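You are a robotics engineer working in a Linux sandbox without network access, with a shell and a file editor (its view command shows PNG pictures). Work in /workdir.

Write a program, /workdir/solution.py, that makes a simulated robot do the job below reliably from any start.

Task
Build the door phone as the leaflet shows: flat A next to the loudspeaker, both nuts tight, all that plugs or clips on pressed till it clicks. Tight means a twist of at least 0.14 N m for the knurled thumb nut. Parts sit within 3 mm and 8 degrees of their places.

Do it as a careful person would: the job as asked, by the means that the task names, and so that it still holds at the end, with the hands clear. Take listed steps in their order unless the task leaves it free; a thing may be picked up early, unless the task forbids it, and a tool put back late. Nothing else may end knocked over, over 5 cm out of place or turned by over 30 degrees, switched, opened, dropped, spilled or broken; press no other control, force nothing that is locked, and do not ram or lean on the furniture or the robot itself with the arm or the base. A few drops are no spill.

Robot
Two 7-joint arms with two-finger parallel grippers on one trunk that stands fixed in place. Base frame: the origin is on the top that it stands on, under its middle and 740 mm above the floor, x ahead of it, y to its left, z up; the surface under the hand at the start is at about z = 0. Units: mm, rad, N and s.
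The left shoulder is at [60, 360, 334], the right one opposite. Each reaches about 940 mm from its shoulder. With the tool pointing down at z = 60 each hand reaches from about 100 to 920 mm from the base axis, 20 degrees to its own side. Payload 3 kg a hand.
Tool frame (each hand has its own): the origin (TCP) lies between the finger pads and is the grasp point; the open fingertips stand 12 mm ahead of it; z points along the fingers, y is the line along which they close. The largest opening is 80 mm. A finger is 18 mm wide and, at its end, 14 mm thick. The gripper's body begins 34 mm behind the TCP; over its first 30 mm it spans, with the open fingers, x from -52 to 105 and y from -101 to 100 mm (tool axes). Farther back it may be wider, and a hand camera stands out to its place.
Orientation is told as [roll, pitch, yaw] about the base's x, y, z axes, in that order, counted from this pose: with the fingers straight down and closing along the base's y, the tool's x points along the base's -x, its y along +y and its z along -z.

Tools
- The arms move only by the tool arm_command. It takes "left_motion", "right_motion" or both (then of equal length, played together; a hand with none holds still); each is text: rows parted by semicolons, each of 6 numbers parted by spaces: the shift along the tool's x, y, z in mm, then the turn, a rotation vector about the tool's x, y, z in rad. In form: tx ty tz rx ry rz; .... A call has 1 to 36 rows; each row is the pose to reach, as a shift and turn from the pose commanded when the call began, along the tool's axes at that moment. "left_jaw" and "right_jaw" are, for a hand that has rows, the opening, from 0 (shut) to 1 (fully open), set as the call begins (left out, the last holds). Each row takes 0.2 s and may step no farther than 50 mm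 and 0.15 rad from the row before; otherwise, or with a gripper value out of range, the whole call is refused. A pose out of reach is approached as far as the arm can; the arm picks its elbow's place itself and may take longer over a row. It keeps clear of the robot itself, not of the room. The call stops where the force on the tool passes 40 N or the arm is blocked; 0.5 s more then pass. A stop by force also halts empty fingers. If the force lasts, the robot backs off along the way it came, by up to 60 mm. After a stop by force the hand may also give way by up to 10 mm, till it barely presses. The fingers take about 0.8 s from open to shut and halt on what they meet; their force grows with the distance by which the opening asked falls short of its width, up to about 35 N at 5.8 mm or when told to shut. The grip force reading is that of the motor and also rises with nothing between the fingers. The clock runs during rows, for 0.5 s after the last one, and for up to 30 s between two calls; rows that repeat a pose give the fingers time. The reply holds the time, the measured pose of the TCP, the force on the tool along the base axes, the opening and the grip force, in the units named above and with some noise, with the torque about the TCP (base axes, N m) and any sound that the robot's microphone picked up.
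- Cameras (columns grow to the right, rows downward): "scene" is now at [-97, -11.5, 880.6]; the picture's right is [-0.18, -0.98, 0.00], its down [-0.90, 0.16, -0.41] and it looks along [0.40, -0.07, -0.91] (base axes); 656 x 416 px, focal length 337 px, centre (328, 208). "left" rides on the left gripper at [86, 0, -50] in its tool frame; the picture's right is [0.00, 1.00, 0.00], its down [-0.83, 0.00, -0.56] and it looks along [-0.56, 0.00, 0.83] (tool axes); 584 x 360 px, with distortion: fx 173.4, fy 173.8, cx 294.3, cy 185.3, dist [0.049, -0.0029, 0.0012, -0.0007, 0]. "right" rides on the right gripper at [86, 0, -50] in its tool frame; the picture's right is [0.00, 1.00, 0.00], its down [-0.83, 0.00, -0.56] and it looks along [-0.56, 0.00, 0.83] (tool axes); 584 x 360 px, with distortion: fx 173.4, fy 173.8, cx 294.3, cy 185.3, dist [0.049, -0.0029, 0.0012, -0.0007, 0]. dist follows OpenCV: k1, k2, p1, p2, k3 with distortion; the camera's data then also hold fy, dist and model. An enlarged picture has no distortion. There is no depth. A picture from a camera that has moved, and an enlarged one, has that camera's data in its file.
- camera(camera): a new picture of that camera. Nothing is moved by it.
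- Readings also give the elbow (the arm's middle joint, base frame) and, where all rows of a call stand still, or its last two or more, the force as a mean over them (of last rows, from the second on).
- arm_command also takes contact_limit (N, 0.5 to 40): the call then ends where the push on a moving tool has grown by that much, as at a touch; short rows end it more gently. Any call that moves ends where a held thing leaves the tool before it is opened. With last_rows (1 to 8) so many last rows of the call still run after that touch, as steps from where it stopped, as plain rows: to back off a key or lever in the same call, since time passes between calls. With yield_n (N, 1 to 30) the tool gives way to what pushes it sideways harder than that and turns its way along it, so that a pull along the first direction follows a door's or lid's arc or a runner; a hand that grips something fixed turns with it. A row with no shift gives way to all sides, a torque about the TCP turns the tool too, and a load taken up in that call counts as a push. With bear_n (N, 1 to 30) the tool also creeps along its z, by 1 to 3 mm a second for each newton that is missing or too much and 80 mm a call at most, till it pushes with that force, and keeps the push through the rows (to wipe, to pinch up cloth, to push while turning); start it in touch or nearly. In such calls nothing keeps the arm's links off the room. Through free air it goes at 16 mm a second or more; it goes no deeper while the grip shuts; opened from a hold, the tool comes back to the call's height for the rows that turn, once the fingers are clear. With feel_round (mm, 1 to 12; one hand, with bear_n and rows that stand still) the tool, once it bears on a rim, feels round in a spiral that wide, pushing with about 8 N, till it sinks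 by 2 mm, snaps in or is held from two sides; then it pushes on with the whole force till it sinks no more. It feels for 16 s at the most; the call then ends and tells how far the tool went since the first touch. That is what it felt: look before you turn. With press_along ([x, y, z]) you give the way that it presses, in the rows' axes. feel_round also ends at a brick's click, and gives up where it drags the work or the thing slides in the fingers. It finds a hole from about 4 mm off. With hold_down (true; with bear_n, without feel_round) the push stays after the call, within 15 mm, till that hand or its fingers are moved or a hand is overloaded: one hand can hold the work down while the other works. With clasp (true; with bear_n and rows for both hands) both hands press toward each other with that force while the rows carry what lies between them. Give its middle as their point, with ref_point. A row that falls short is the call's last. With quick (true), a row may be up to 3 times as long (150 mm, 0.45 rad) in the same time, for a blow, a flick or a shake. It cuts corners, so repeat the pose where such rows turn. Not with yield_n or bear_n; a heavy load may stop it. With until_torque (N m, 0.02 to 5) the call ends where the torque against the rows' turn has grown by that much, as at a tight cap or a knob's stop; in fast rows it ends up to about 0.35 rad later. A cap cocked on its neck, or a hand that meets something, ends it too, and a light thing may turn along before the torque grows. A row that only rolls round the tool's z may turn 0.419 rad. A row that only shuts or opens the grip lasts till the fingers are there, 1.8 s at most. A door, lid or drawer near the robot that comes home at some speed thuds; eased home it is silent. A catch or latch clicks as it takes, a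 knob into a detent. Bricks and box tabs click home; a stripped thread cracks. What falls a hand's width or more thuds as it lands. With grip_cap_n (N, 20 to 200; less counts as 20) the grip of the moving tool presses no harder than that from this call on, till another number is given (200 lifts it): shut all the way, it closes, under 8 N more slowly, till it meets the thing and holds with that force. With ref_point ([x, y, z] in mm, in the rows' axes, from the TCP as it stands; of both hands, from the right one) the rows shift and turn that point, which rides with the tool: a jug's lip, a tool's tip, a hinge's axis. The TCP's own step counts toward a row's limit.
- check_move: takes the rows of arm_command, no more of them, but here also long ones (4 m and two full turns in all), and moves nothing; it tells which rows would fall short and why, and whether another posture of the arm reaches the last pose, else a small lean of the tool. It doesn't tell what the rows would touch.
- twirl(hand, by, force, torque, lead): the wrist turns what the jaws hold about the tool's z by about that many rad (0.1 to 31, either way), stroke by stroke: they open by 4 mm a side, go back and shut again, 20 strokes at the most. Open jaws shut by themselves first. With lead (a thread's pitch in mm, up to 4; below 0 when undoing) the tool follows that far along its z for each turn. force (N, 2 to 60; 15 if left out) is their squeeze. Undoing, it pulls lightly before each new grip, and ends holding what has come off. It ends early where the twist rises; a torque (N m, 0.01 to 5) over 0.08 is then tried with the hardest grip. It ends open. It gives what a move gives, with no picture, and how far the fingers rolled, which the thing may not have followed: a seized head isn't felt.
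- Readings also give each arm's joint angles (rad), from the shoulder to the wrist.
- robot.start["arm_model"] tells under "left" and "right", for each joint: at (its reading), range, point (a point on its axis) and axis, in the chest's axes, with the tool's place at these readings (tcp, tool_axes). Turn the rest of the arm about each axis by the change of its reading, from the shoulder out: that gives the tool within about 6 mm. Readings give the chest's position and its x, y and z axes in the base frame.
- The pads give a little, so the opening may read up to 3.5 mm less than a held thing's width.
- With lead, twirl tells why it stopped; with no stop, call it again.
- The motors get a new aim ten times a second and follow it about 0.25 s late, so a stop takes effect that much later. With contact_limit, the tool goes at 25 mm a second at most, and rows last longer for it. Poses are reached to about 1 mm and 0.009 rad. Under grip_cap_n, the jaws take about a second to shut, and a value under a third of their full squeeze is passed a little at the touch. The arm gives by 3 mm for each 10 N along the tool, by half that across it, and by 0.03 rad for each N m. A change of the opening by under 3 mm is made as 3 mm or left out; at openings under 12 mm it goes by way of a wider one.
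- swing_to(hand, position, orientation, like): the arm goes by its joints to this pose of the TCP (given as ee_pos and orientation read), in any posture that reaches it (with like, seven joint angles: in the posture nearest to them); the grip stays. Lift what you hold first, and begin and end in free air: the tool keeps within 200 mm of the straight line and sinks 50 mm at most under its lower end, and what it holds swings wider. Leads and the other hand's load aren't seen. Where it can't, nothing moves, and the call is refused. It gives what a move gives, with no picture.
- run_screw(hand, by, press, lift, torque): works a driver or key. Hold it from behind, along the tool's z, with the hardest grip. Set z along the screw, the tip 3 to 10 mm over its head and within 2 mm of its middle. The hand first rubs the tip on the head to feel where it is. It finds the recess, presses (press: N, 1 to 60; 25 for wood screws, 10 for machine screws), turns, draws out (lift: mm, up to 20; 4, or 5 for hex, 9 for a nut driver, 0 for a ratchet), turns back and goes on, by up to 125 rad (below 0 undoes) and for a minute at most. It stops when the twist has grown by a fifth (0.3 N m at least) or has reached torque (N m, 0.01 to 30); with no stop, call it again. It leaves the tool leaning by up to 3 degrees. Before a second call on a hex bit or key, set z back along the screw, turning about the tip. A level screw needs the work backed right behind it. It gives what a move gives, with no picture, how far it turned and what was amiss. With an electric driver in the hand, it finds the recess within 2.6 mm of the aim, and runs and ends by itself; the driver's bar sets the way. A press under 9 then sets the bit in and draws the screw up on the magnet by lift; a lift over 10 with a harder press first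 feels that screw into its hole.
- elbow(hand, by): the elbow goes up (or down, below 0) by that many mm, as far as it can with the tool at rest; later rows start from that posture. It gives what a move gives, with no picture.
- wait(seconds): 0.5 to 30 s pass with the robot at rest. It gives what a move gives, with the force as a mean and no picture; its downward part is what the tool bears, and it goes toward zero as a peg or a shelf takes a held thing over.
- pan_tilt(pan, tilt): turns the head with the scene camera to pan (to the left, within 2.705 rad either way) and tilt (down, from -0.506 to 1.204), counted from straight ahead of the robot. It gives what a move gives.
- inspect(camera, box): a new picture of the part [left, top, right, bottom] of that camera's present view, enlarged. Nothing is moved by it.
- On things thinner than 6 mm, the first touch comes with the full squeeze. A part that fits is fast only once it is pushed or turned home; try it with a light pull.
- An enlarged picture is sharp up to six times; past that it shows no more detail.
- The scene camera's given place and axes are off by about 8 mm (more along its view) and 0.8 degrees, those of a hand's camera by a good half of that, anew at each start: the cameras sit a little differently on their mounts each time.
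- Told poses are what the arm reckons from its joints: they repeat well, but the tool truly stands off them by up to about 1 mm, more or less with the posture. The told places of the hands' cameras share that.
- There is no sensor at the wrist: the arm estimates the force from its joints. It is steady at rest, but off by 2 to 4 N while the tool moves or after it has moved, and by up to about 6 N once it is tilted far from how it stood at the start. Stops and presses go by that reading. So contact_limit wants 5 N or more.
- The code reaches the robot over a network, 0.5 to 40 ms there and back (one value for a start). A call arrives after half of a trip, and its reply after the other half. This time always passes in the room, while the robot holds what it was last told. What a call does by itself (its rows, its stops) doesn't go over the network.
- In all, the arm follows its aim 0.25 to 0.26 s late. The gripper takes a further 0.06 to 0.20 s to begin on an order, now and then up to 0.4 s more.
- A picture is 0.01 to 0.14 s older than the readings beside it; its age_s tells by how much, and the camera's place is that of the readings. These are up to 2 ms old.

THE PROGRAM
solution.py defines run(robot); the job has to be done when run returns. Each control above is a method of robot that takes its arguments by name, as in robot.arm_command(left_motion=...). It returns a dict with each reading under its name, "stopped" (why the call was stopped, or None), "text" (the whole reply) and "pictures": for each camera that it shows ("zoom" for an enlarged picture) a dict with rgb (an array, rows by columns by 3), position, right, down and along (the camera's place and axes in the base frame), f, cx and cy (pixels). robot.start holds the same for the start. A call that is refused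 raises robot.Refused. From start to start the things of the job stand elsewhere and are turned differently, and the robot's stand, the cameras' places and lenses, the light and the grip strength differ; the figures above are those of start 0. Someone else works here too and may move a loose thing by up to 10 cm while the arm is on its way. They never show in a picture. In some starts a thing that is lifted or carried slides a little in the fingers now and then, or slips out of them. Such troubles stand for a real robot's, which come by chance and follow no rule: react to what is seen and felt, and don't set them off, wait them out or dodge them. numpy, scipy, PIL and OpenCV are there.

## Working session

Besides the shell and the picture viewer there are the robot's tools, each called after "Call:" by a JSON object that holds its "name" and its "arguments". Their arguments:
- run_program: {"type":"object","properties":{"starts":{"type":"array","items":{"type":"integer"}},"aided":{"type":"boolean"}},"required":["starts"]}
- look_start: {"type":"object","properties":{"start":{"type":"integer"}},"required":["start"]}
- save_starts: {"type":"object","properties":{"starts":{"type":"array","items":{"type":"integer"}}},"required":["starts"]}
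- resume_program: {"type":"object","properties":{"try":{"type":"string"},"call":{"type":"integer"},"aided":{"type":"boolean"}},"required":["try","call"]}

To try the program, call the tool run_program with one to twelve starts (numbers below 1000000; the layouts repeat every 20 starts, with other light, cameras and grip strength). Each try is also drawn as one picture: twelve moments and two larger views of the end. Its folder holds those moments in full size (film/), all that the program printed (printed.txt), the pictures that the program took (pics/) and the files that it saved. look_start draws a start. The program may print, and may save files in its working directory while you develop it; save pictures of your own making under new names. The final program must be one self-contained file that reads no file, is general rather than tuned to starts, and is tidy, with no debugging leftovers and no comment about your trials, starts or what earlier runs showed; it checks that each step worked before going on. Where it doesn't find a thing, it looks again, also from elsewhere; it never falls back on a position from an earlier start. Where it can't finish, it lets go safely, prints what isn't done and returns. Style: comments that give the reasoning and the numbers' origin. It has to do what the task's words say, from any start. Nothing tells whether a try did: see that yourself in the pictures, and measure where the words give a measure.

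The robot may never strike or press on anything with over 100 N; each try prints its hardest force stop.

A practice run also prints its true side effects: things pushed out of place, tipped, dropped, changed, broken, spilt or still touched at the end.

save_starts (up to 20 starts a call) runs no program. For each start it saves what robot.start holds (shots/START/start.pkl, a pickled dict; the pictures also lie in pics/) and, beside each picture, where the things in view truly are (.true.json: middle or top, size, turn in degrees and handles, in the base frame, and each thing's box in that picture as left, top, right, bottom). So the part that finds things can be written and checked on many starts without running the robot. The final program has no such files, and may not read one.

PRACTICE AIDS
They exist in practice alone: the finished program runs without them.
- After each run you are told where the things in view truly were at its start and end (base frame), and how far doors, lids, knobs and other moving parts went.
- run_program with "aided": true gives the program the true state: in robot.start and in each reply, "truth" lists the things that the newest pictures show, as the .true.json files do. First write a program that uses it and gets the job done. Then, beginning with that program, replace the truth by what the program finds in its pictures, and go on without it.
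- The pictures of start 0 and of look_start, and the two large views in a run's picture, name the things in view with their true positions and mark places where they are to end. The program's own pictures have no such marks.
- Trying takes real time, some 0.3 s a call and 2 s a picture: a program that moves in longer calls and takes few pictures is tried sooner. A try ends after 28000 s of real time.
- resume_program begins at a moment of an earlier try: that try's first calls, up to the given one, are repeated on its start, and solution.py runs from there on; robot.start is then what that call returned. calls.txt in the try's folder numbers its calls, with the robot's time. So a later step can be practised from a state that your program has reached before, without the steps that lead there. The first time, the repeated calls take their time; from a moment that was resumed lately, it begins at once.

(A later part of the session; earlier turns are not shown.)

View /workdir/v/a.png

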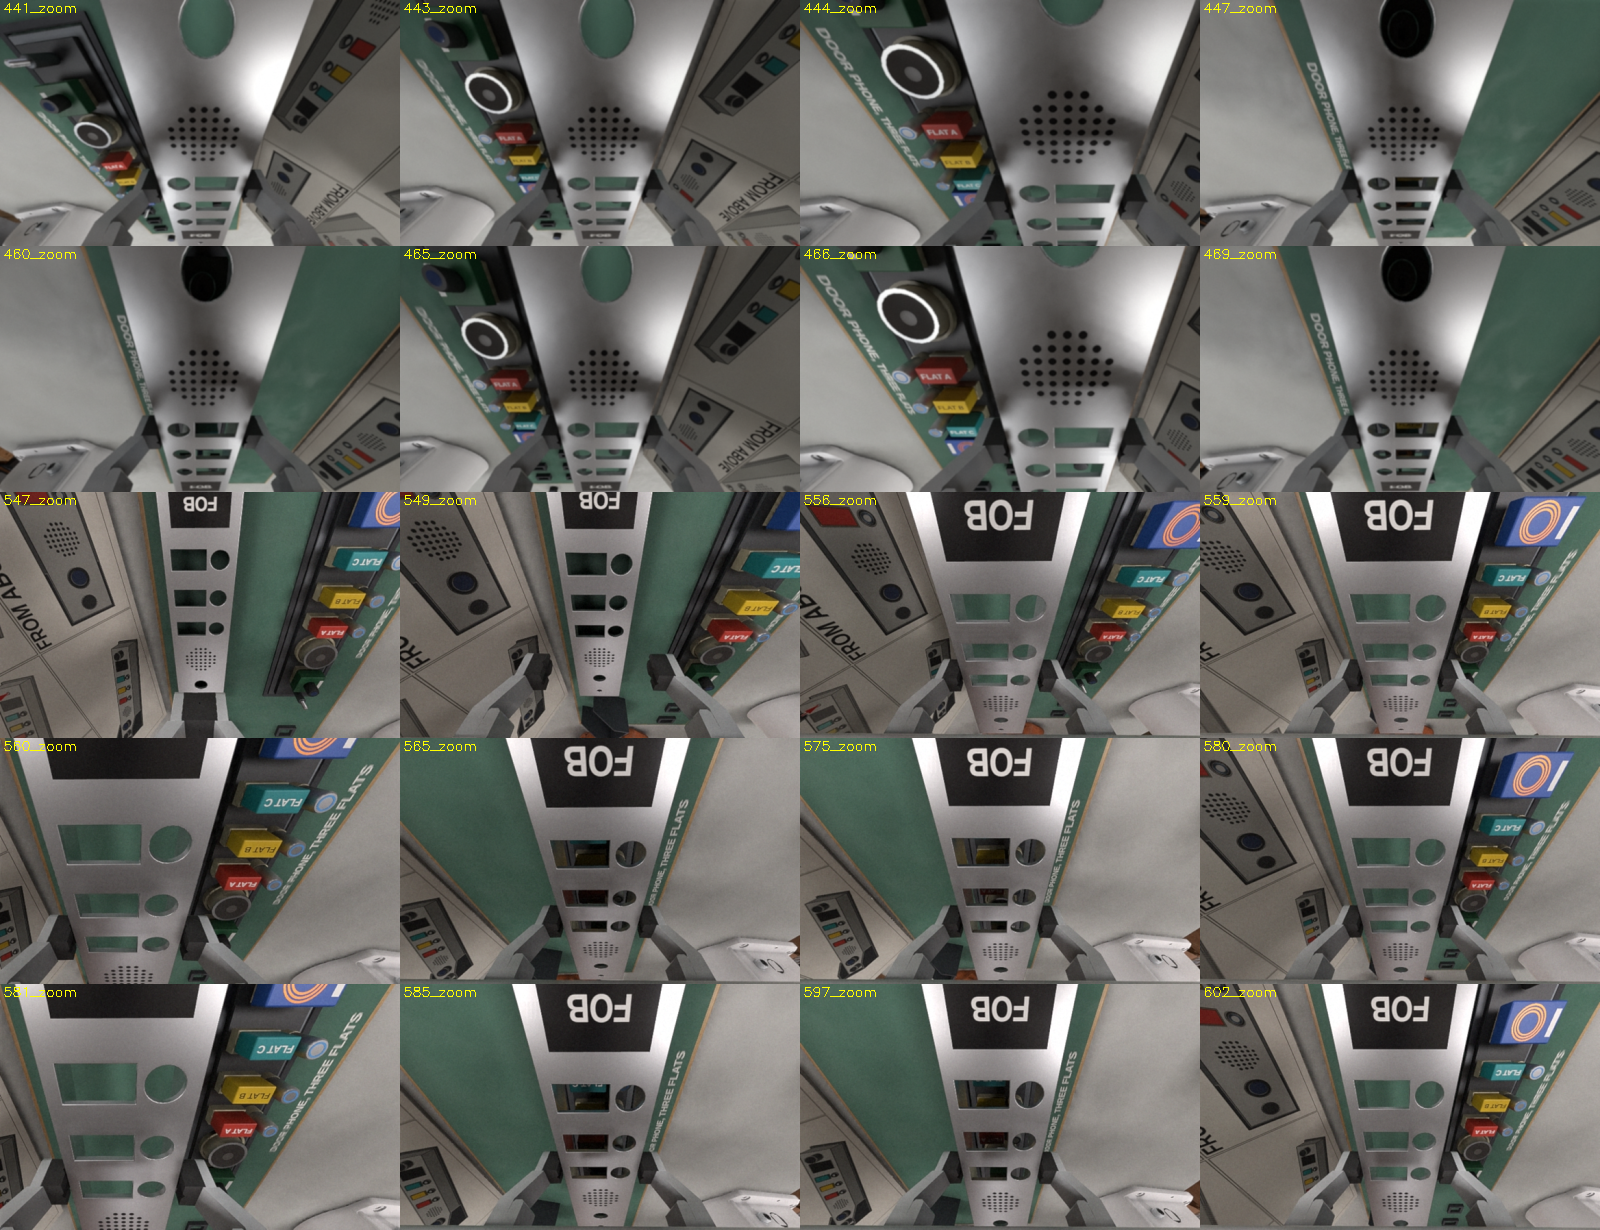

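```bash
cd /workdir && wc -l src/*.py
```

```text
   208 src/a_geom.py
   371 src/b_fit.py
   132 src/c_shapes.py
   213 src/d_parts.py
   308 src/e_arm.py
   232 src/f_rig.py
   140 src/g_setup.py
   215 src/h_find.py
   389 src/i_plan.py
   173 src/j_look.py
   354 src/k_handle.py
   160 src/l_job.py
  2895 total
```

```bash
cd /workdir && cat src/l_job.py
```

```text
# ---------------------------------------------------------------------------
# The job
# ---------------------------------------------------------------------------

ATTEMPTS = 20  # for each step
MISHAPS = Trouble, ValueError, IndexError, cv2.error  # a picture with nothing to fit may end in one of the last three


def missing_kinds(rig):
    """One entry for each part whose whereabouts aren't known."""
    kinds = [kind for kind, _ in steps_left(rig.scene.seated)]
    for part in rig.scene.loose + [rig.held] * bool(rig.held):
        kinds.remove(part.kind)
    return kinds


def survey(scene, views, wanted, least=FAINT, anywhere=False):
    centre = place(scene.chassis, [0, 23, 0])
    scene.loose += search(scene, views, wanted, centre, (200, 580), scene.loose, scene.mistaken, least, anywhere)


def get_ready(rig):
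    """Find the bench, calibrate both hands' cameras and find the parts."""
    for more_tries in (True, True, False):
        try:
            clear_hands(rig)
            find_bench(rig)
            sightings, views, offset = [], [], next(rig.scene.standpoints)
            for hand in HANDS:
                calibrate(rig, hand, sightings)
                views.append(survey_view(rig, hand, offset))
                measure_leaflet(rig, hand)
            return survey(rig.scene, views, missing_kinds(rig))
        except MISHAPS as trouble:
            if not more_tries:
                raise
            print(f"Looking again: {trouble}.")


def look_round(rig, spot):
    """Search 130 mm round a place, if a camera can get over it."""
    scene = rig.scene
    with contextlib.suppress(Trouble):
        view = rig.view(watch(rig, spot, 300), spot, 140)
        scene.loose += search(scene, [view], missing_kinds(rig), spot, (130, 130), scene.loose, scene.mistaken)


def look_into_phone(rig):
    """Search the phone itself, from near, as much in it could pass for a part."""
    scene = rig.scene
    middle = place(scene.chassis, [0, 0, 25])
    with contextlib.suppress(Trouble):
        hand = watch(rig, middle, 230)
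        tiles = [rig.view(hand, place(scene.chassis, [x, 0, 25]), 65) for x in (-95, 0, 95)]
        views = [mosaic(tiles, middle, (110, 210), 2.6)]
        scene.loose += search(scene, views, missing_kinds(rig), middle, (20, 145), scene.loose, scene.mistaken,
                              anywhere=True)


def hunt(rig, kind):
    """Look for a part: where it was lost, then all over the bench, in the phone and on the rest of the table."""
    scene = rig.scene
    last, scene.lost_at = scene.lost_at, None
    if last is not None:
        look_round(rig, scene.ground(last))
        if missing_kinds(rig) and scene.over_phone(last, 40):
            look_into_phone(rig)
    if scene.lying(kind):
        return
    offset = next(scene.standpoints)
    views = [survey_view(rig, hand, offset) for hand in HANDS]
    # A doubtful match may be sitting on the part that is missing.
    scene.loose = [part for part in scene.loose if part.score > 0.5]
    survey(scene, views, missing_kinds(rig))
    if not scene.lying(kind):
        look_into_phone(rig)
    # What falls may bounce 200 mm and more: to between the arms' columns, or past the leaflet.
    outskirts = [np.array([50, y, 0]) for y in (120, -120, 200, -200)]
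    outskirts += [place(scene.leaflet, [x, 130, 0]) for x in (-350, 350)]
    for spot in sorted(outskirts, key=lambda spot: 0 if last is None else np.linalg.norm(spot - last)):
        if not scene.lying(kind):
            look_round(rig, spot)
    if not scene.lying(kind):
        # Now the best match anywhere will do, as a close look comes next.
        survey(scene, views, [kind], POSSIBLE, anywhere=True)
    if not scene.lying(kind):
        raise Trouble(f"the {kind.name} can't be found")


def carry_on(rig, planner, only_to_move=False):
    """Do the next thing with the held part: seat it, else hand it over, else put it where it is easier to take."""
    part = rig.held
    ways = ((planner.seating, seat_part), (planner.handing, hand_over),
            (planner.setting_down, set_down), (planner.standing_up, set_down))
    for plan, act in ways[2 * only_to_move:]:
        cost, target = plan(part.hand, part.hold, part.width)
        if cost < np.inf:
            with noting_failure(rig.scene, part.hand, target):
                return act(rig, planner, target)
    raise Trouble(f"there is no place to put the {part.kind.name}")


def build_in(rig, kind, seat):
    """One step of the leaflet, tried again from whatever state a mishap has left."""
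    scene, troubles, moves, stale = rig.scene, 0, 0, 0
    for _ in range(4 * ATTEMPTS):
        stale += 1
        try:
            if rig.held:
                # A hold that leads nowhere is given up, and the part is taken anew.
                moves += 1
                carry_on(rig, Planner(rig, rig.held, seat), only_to_move=moves > 4 or rig.held.kind is not kind)
            elif stale > 12:
                # A step takes five turns at most if all goes well: things aren't as they are believed to be.
                scene.loose, scene.lost_at, stale = [], None, 0
            elif scene.lying(kind) and scene.lost_at is None:
                # The part that was handled last is the last in the list.
                moves, planner = 0, Planner(rig, scene.lying(kind)[-1], seat)
                try:
                    take(rig, planner)
                except Cramped:
                    make_room(rig, planner)
            else:
                hunt(rig, kind)
        except MISHAPS as trouble:
            print(f"{kind.name}: {trouble}")
            troubles += 1
        # The cover has to wait for all that goes under it.
        if (kind, seat) in scene.seated or (kind is COVER and steps_left(scene.seated)[0] != (kind, seat)):
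            return
        if troubles == ATTEMPTS:
            break
    raise Trouble(f"gave up on the {kind.name}")


def clear_hands(rig):
    if rig.held:
        carry_on(rig, Planner(rig, rig.held, rig.held.kind.seats[0]), only_to_move=True)
    for hand in sorted(HANDS, key=lambda hand: rig.tool(hand)[2, 3]):
        rig.park(hand)


def run(robot):
    rig = Rig(robot, Scene())
    try:
        get_ready(rig)
        # A step is taken again if its part has had to come out, or has been knocked out.
        for _ in range(2 * len(STEPS)):
            if steps_left(rig.scene.seated):
                build_in(rig, *steps_left(rig.scene.seated)[0])
    except MISHAPS as trouble:
        print(f"Stopped: {trouble}.")
    try:
        clear_hands(rig)
    except MISHAPS as trouble:
        print(f"The hands aren't clear: {trouble}.")
    left = [kind.name for kind, _ in steps_left(rig.scene.seated)]
    print("Not built in: " + ", ".join(left) + "." if left else "The door phone is built.")
```

```bash
cd /workdir && cat src/k_handle.py
```

```text
# ---------------------------------------------------------------------------
# Handling: taking, handing over, setting down and seating a part
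# ---------------------------------------------------------------------------

LIGHT_PUSH, FIRM_PUSH = 12.0, 33.0  # N; push fits take up to 25 N, and the arm stops by itself at 40 N
NUT_SIZE, NUT_PITCH, NUT_RUN = 20.0, 1.0, 4.5  # mm; the thread takes this far above the cover
NUT_TWIST = 0.2  # N m; the 0.14 asked for, and what the wrist's estimate may be off by


@contextlib.contextmanager
def noting_failure(scene, hand, target):
    """Keeps in mind a pose at which something went wrong, so that the next plan differs."""
    try:
        yield
    except Trouble as trouble:
        if not isinstance(trouble, Slipped):
            scene.failed.append((hand, target))
        raise


def close_on(rig, part, pick):
    """From the standoff, feel the way to the part and grip it."""
    hand, target = pick.hand, part.frame @ pick.spin @ pick.tool
    rig.move(hand, backed_off(target, STANDOFF - 5))
    free = rig.force(hand)
    if rig.feel(hand, target):
        rig.ease_off(hand, free, target[:3, 2], 0.6)
    if not differs(rig.tool(hand), target, 3, 0.05):
        rig.grip(hand, 0)
        # The pads give by a good millimetre.
        if abs(rig.opening(hand) + 1.2 - pick.width) < 2.5:
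            found = inverse(part.frame @ pick.spin) @ rig.tool(hand)
            part.hand, part.width, part.hold = hand, pick.width, pose(found[:3, 3], pick.hold[:3, :3])
            rig.held = part
            return
        rig.grip(hand, pick.opening)
    rig.slide(hand, backed_off(rig.tool(hand), STANDOFF))
    raise Trouble(f"the {hand} hand didn't get hold of the {part.kind.name}")


def take(rig, planner, only_to_move=False):
    """Pick a part up. It is looked at from above and again just before the grip, as it may be moved at any time."""
    scene, part, looked = rig.scene, planner.part, False
    if part.misses == 2 and scene.over_phone(part.middle):
        part.misses = 0
        raise Cramped(f"the {part.kind.name} is wedged in the phone")
    for _ in range(5):
        pick, planned, close = planner.pick(only_to_move), part.frame, False
        if pick:
            hand, target = pick.hand, planned @ pick.spin @ pick.tool
            close = looked and not differs(rig.tool(hand), backed_off(target, HOVER), 80, 0.4)
            with noting_failure(scene, hand, target):
                if close:
                    rig.move(hand, backed_off(target, STANDOFF), opening=pick.opening)
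                else:
                    rig.travel(hand, backed_off(target, HOVER))
        elif looked:
            raise Cramped(f"there is no way to take the {part.kind.name} where it lies")
        else:
            hand = watch(rig, part.middle, 190)
            target = rig.tool(hand)
        with noting_failure(scene, hand, target):
            # What is seen again and again but never felt is taken for a trick of the light.
            if part.misses == 3 or not look_at(rig, hand, part, afresh=not close):
                scene.mistaken.append(part)
                scene.lose(part)
                raise Trouble(f"the {part.kind.name} isn't where it seemed to be")
            if close and not differs(planned, part.frame, 2.5, 0.12):
                part.misses += 1
                close_on(rig, part, pick)
                break
        looked = True
    else:
        raise Trouble(f"the {part.kind.name} looks different each time")
    scene.loose.remove(part)
    part.misses = 0
    # Straight up out of a nest first.
    rig.slide(hand, shifted(rig.tool(hand), (NEST_HEIGHT + 4) * EZ), 6)
    rig.slide(hand, backed_off(rig.tool(hand), STANDOFF))
    look_in_hand(rig)


def make_room(rig, planner):
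    """For a part that the fingers can't get at: take a neighbour away, else shove the part itself."""
    scene, part = rig.scene, planner.part
    own = Blocks(placed_blocks(part.frame, part.kind.blocks))
    plates = [step for step in scene.seated if step[0] in PLATES]
    if plates and part.kind is PUSH and scene.over_phone(part.middle):
        # It has fallen in between the name plates, which only stand in their sockets.
        scene.mark_loose(*min(plates, key=lambda step: np.linalg.norm(place(scene.chassis, step[1]) - part.middle)))
    for other in sorted(scene.loose, key=lambda other: np.linalg.norm(other.middle - part.middle)):
        # An opened finger takes up about 25 mm.
        if other is not part and not other.made_way and own.gap(placed_balls(other.frame, outline(other.kind))) < 25:
            other.made_way = True
            with contextlib.suppress(Cramped):
                return take(rig, Planner(rig, other, other.kind.seats[0]), only_to_move=True)
    cost, move = planner.shoving()
    if cost == np.inf:
        scene.mistaken.append(part)
        scene.lose(part)
        raise Trouble(f"the {part.kind.name} can't be shoved either")
    hand, tool, shift = move
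    # Whatever comes of it, the same shove shouldn't be needed twice.
    scene.failed.append((hand, tool))
    rig.travel(hand, backed_off(tool, STANDOFF))
    rig.grip(hand, 0)
    free = rig.force(hand)
    if not rig.feel(hand, tool):
        if tool[2, 3] - FINGERTIP > place(part.frame, part.kind.shape.corners)[:, 2].max():
            rig.slide(hand, shifted(tool, shift - 3 * EZ), SLOW, bear_n=LIGHT_PUSH)
            rig.ease_off(hand, free, -EZ)
        else:
            rig.feel(hand, shifted(tool, shift), LIGHT_PUSH)
    part.frame = shifted(part.frame, (rig.tool(hand) - tool)[:3, 3] * [1, 1, 0])
    scene.lose(part)
    rig.slide(hand, backed_off(shifted(rig.tool(hand), -2 * unit(shift)), STANDOFF), 12)


def let_go(rig):
    part, rig.held = rig.held, None
    part.frame = rig.tool(part.hand) @ inverse(part.hold)
    rig.scene.loose.append(part)
    rig.grip(part.hand, part.width + LET_GO)
    rig.slide(part.hand, backed_off(rig.tool(part.hand), STANDOFF), 12)


def set_down(rig, planner, target):
    hand = planner.part.hand
    rig.travel(hand, shifted(target, 35 * EZ))
    free = rig.force(hand)
    if rig.feel(hand, shifted(target, -1.5 * EZ)):
        rig.ease_off(hand, free, -EZ)
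    let_go(rig)


def hand_over(rig, planner, giving):
    part, giver = rig.held, rig.held.hand
    rig.travel(giver, giving)
    look_in_hand(rig)
    cost, pick = planner.taking(giver, part.hold, part.width, rig.tool(giver))
    if cost == np.inf:
        raise Trouble(f"the other hand can't get at the {part.kind.name} as it is held")
    taker, shape = pick.hand, part.kind.shape
    rig.travel(taker, backed_off(part.frame @ pick.tool, HOVER), other=rig.joints(giver))
    look_in_hand(rig)
    rig.move(taker, backed_off(part.frame @ pick.tool, STANDOFF), opening=pick.opening)
    # The two arms disagree by up to 2 mm, so the taker goes by its own camera.
    view = rig.view(taker, part.middle, shape.radius + 14)
    view.explain(view.screens)
    starts = [part.frame, best_placings(shape, view, [part.frame], grid_shifts(4, 0.5, view.frame[:3, :3]), 1, 0.4)[0][1]]
    fit = max((fit_edges(shape, start, view, leeway(start, np.eye(3), [1.0] * 3, [0.03] * 3)) for start in starts),
              key=lambda fit: fit.found)
    part.frame = fit.frame if fit.found > 0.4 else part.frame
    opening = part.width + 2 * LET_GO
    try:
        close_on(rig, part, pick)
    except Trouble:
        rig.slide(taker, backed_off(rig.tool(taker), STANDOFF))
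        raise
    rig.grip(giver, opening)
    rig.move(giver, backed_off(rig.tool(giver), HOVER), 15)
    look_in_hand(rig)


def line_up(rig, planner, seated):
    """Bring the held part over its seat. Returns the tool's pose with the part at home, or None if that has to wait."""
    scene, part = rig.scene, rig.held
    hand, kind = part.hand, part.kind
    spin = inverse(scene.seat_frame(planner.seat)) @ seated

    def over(height):
        return shifted(scene.seat_frame(planner.seat) @ spin @ part.hold, height * EZ)

    # The cover would hide the whole chassis from the camera, so it waits beside it.
    aside = 100 * scene.chassis[:3, 1] * (kind is COVER)
    high = shifted(over(kind.entry + 30), aside)
    if differs(rig.tool(hand), high, 60, 0.3):
        rig.travel(hand, high)
    else:
        rig.move(hand, high)
    look_in_hand(rig)
    # If an end of it hangs 6 mm lower than was thought, it has to be levelled and looked at again first.
    sags = differs(high, shifted(over(kind.entry + 30), aside), 20, 6 / kind.shape.radius)
    if sags or planner.seating(hand, part.hold, part.width, seated)[0] == np.inf:
        return None
    view = rig.view(hand, place(scene.chassis, [*planner.seat[:2], planner.seat[2] + 10]), 40 + kind.shape.radius / 2)
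    view.screens.append((kind.shape, part.frame))
    measure_chassis(rig, view)
    if kind is COVER:
        check_seated(rig, hand, view)
    rig.move(hand, over(kind.entry + 30))
    if rig.feel(hand, over(kind.entry + 8)):
        raise Trouble(f"something is in the way of the {kind.name}")
    # Part and socket in one picture: what the camera and the arm are off by cancels out.
    view = rig.view(hand, place(rig.tool(hand) @ inverse(part.hold), [0, 0, 3]), kind.shape.radius + 22)
    measure_hold(rig, view)
    if kind is not COVER:
        measure_chassis(rig, view)
    return over(0)


def insert(rig, home):
    """Lower the held part into its seat with a light push; tells whether it went in."""
    hand, kind = rig.held.hand, rig.held.kind
    free = rig.force(hand)

    def is_in(left=kind.catch):
        # Heights in the hand are good to about 1 mm. Sunk more than 4.5 mm aside, it is beside its socket.
        x, y, z = (rig.tool(hand) - home)[:3, 3]
        return z < left + 1.4 and np.hypot(x, y) < 4.5

    # The joints stick by up to 0.7 mm; each stage makes up for what the last one missed.
    for height in (kind.entry + 4, kind.entry + 1, -1.5):
        if rig.feel(hand, shifted(home, height * EZ)):
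            break
    if not is_in():
        rig.press(hand, free, LIGHT_PUSH, home)
    # Feeling round helps on the socket's rim; higher up, something else is in the way.
    if not is_in() and is_in(kind.entry + 1.5):
        rig.ease_off(hand, free, -EZ)
        rig.rows(hand, np.zeros((4, 6)), bear_n=LIGHT_PUSH, feel_round=2.5, press_along=(-rig.tool(hand)[2, :3]).tolist())
    went_in = is_in()
    if went_in and kind is not NUT:
        rig.press(hand, free, FIRM_PUSH if kind.clicks else LIGHT_PUSH, home)
    rig.ease_off(hand, free, -EZ)
    return went_in


def press_home(rig, kind, seat):
    """Press on a part with the fingertips, if it slid in the grip before it clicked."""
    scene = rig.scene
    # The hood has no lid, so the fingers stand on its side walls. Else they line up with the phone, clear of the plates.
    x, opening, yaw = (-7, 48, 0) if kind is HOOD else (0, 0, np.pi / 2)
    top = scene.seat_frame(seat) @ pose([x, 0, kind.shape.corners[:, 2].max() + FINGERTIP], DOWN)
    room = Blocks(scene.blocks())
    hand, home = min(itertools.product(HANDS, (yawed(top, yaw), yawed(top, yaw - np.pi))),
                     key=lambda option: rig.posture(*option, room)[0])
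    rig.travel(hand, shifted(home, 30 * EZ))
    rig.grip(hand, opening)
    free = rig.force(hand)
    rig.feel(hand, shifted(home, -EZ))
    rig.press(hand, free, FIRM_PUSH, home)
    rig.ease_off(hand, free, -EZ)
    rig.slide(hand, shifted(home, STANDOFF * EZ))
    return hand


def tighten(rig, hand, seat):
    """Run down a nut that stands on its stud, and tighten it; tells whether it came up firm after its full run."""
    # The fingertips stay 2 mm above the lens, which stands 6 mm above the cover: they hold the nut's top 7 mm.
    lowest = place(rig.scene.seat_frame(seat), [0, 0, 8 + FINGERTIP])
    rig.grip(hand, NUT_SIZE + 2 * LET_GO)
    height, rolled, firm = NUT_RUN, 0, 0
    # The twist is only an estimate, so it has to rise twice running.
    for _ in range(7):
        rig.move(hand, pose(lowest + height * EZ, rig.tool(hand)[:3, :3]), 6)
        angle = 3 if firm else 20
        # The hand follows the nut down as far as it may; a stroke's worth beyond that the arm gives.
        lead = float(np.clip(height / (angle / (2 * np.pi)), 0.1, NUT_PITCH))
        reply = rig.call("twirl", hand=hand, by=angle, force=30, torque=NUT_TWIST, lead=lead)
        rolled, firm = rolled + reply["fingers rolled"], (firm + 1) * ("the twist" in reply["text"])
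        height = max(height - lead * reply["fingers rolled"] / (2 * np.pi), 0)
        if firm == 2 or rig.opening(hand) < NUT_SIZE - 4:
            break
    # Last, a turn with the hardest grip: the pads slip on the knurl at about 0.22 N m, which spares the thread.
    rig.move(hand, pose(lowest, rig.tool(hand)[:3, :3]), 6, opening=NUT_SIZE + 2 * LET_GO)
    rig.grip(hand, 0)
    rig.rows(hand, [[0, 0, 0, 0, 0, angle] for angle in (0.1, 0.2, 0.3, 0.4, 0.5, 0.5)])
    rig.grip(hand, NUT_SIZE + 2 * LET_GO)
    rig.slide(hand, backed_off(rig.tool(hand), STANDOFF), 12)
    return firm == 2 and rolled > 2 * np.pi * NUT_RUN / NUT_PITCH


def unscrew(rig, hand, part, seat):
    """Take a nut off its stud again. It is never just pulled, as that would lift the whole phone."""
    rig.feel(hand, pose(place(rig.scene.seat_frame(seat), [0, 0, 10 + FINGERTIP]), rig.tool(hand)[:3, :3]))
    for _ in range(4):
        rig.call("twirl", hand=hand, by=-20, force=35, lead=-NUT_PITCH)
        # It ends open, unless it holds what has come off.
        if rig.opening(hand) < NUT_SIZE + 2:
            break
    if abs(rig.opening(hand) - NUT_SIZE) < 3:
        rig.scene.loose.remove(part)
        rig.held, part.hand, part.hold = part, hand, pose([0, 0, 7 + FINGERTIP], DOWN)
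    else:
        rig.scene.lose(part)
    rig.slide(hand, backed_off(rig.tool(hand), STANDOFF), 6)
    if rig.held:
        look_in_hand(rig)


def seen_seated(scene, part, seat, view):
    """Does the picture show the part in its seat? Its frame is brought up to date."""
    home = spun_toward(part.kind, scene.seat_frame(seat), view.eye - part.middle)
    seen = fitted_in_phone(scene, part.kind, home, view)
    part.frame, part.score = seen.frame, seen.score
    return seen.score > 0.3 and not differs(home, seen.frame, 2.2, 0.09)


def sits_right(rig, hand, part, seat):
    """Take a close look whether a part is in its seat."""
    scene, kind, before = rig.scene, part.kind, rig.scene.seated
    view = rig.view(hand, place(scene.seat_frame(seat), kind.shape.middle), min(kind.shape.radius + 28, 110))
    if rig.held:
        view.screens.append((rig.held.kind.shape, rig.held.frame))
    scene.seated += ((kind, seat),)
    with contextlib.suppress(Trouble):
        measure_chassis(rig, view)
    scene.seated = before
    return seen_seated(scene, part, seat, view)


def check_seated(rig, hand, view):
    """Before the cover hides them: a part that has been knocked out of its seat counts as loose again."""
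    scene = rig.scene
    for kind, seat in scene.seated:
        part = scene.mark_loose(kind, seat)
        if not seen_seated(scene, part, seat, view) and not sits_right(rig, hand, part, seat):
            raise Trouble(f"the {kind.name} has come out of its seat")
        scene.mark_seated(part, seat)


def seat_part(rig, planner, target):
    """Put the held part in its seat, make it fast and check it. It stays in the hand if it has to be taken otherwise."""
    scene, part, seat = rig.scene, rig.held, planner.seat
    hand, kind = part.hand, part.kind
    home = line_up(rig, planner, target @ inverse(part.hold))
    if home is None:
        return
    clicks = rig.clicks
    if not insert(rig, home):
        rig.slide(hand, shifted(home, (kind.entry + 20) * EZ), 12)
        look_in_hand(rig)
        raise Trouble(f"the {kind.name} didn't go in")
    if kind is NUT:
        rig.held, part.frame = None, scene.seat_frame(seat)
        scene.loose.append(part)
        fast = tighten(rig, hand, seat)
    else:
        let_go(rig)
        for _ in range(2):
            if kind.clicks and rig.clicks <= clicks:
                hand = press_home(rig, kind, seat)
        fast = rig.clicks > clicks
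    # What has clicked or come up firm can only be in its place, whatever a picture seems to show.
    if not sits_right(rig, hand, part, seat) and not fast:
        if kind is NUT:
            unscrew(rig, hand, part, seat)
        raise Trouble(f"the {kind.name} doesn't sit right")
    if kind.clicks and not fast:
        raise Trouble(f"the {kind.name} didn't click")
    scene.mark_seated(part, seat)
```

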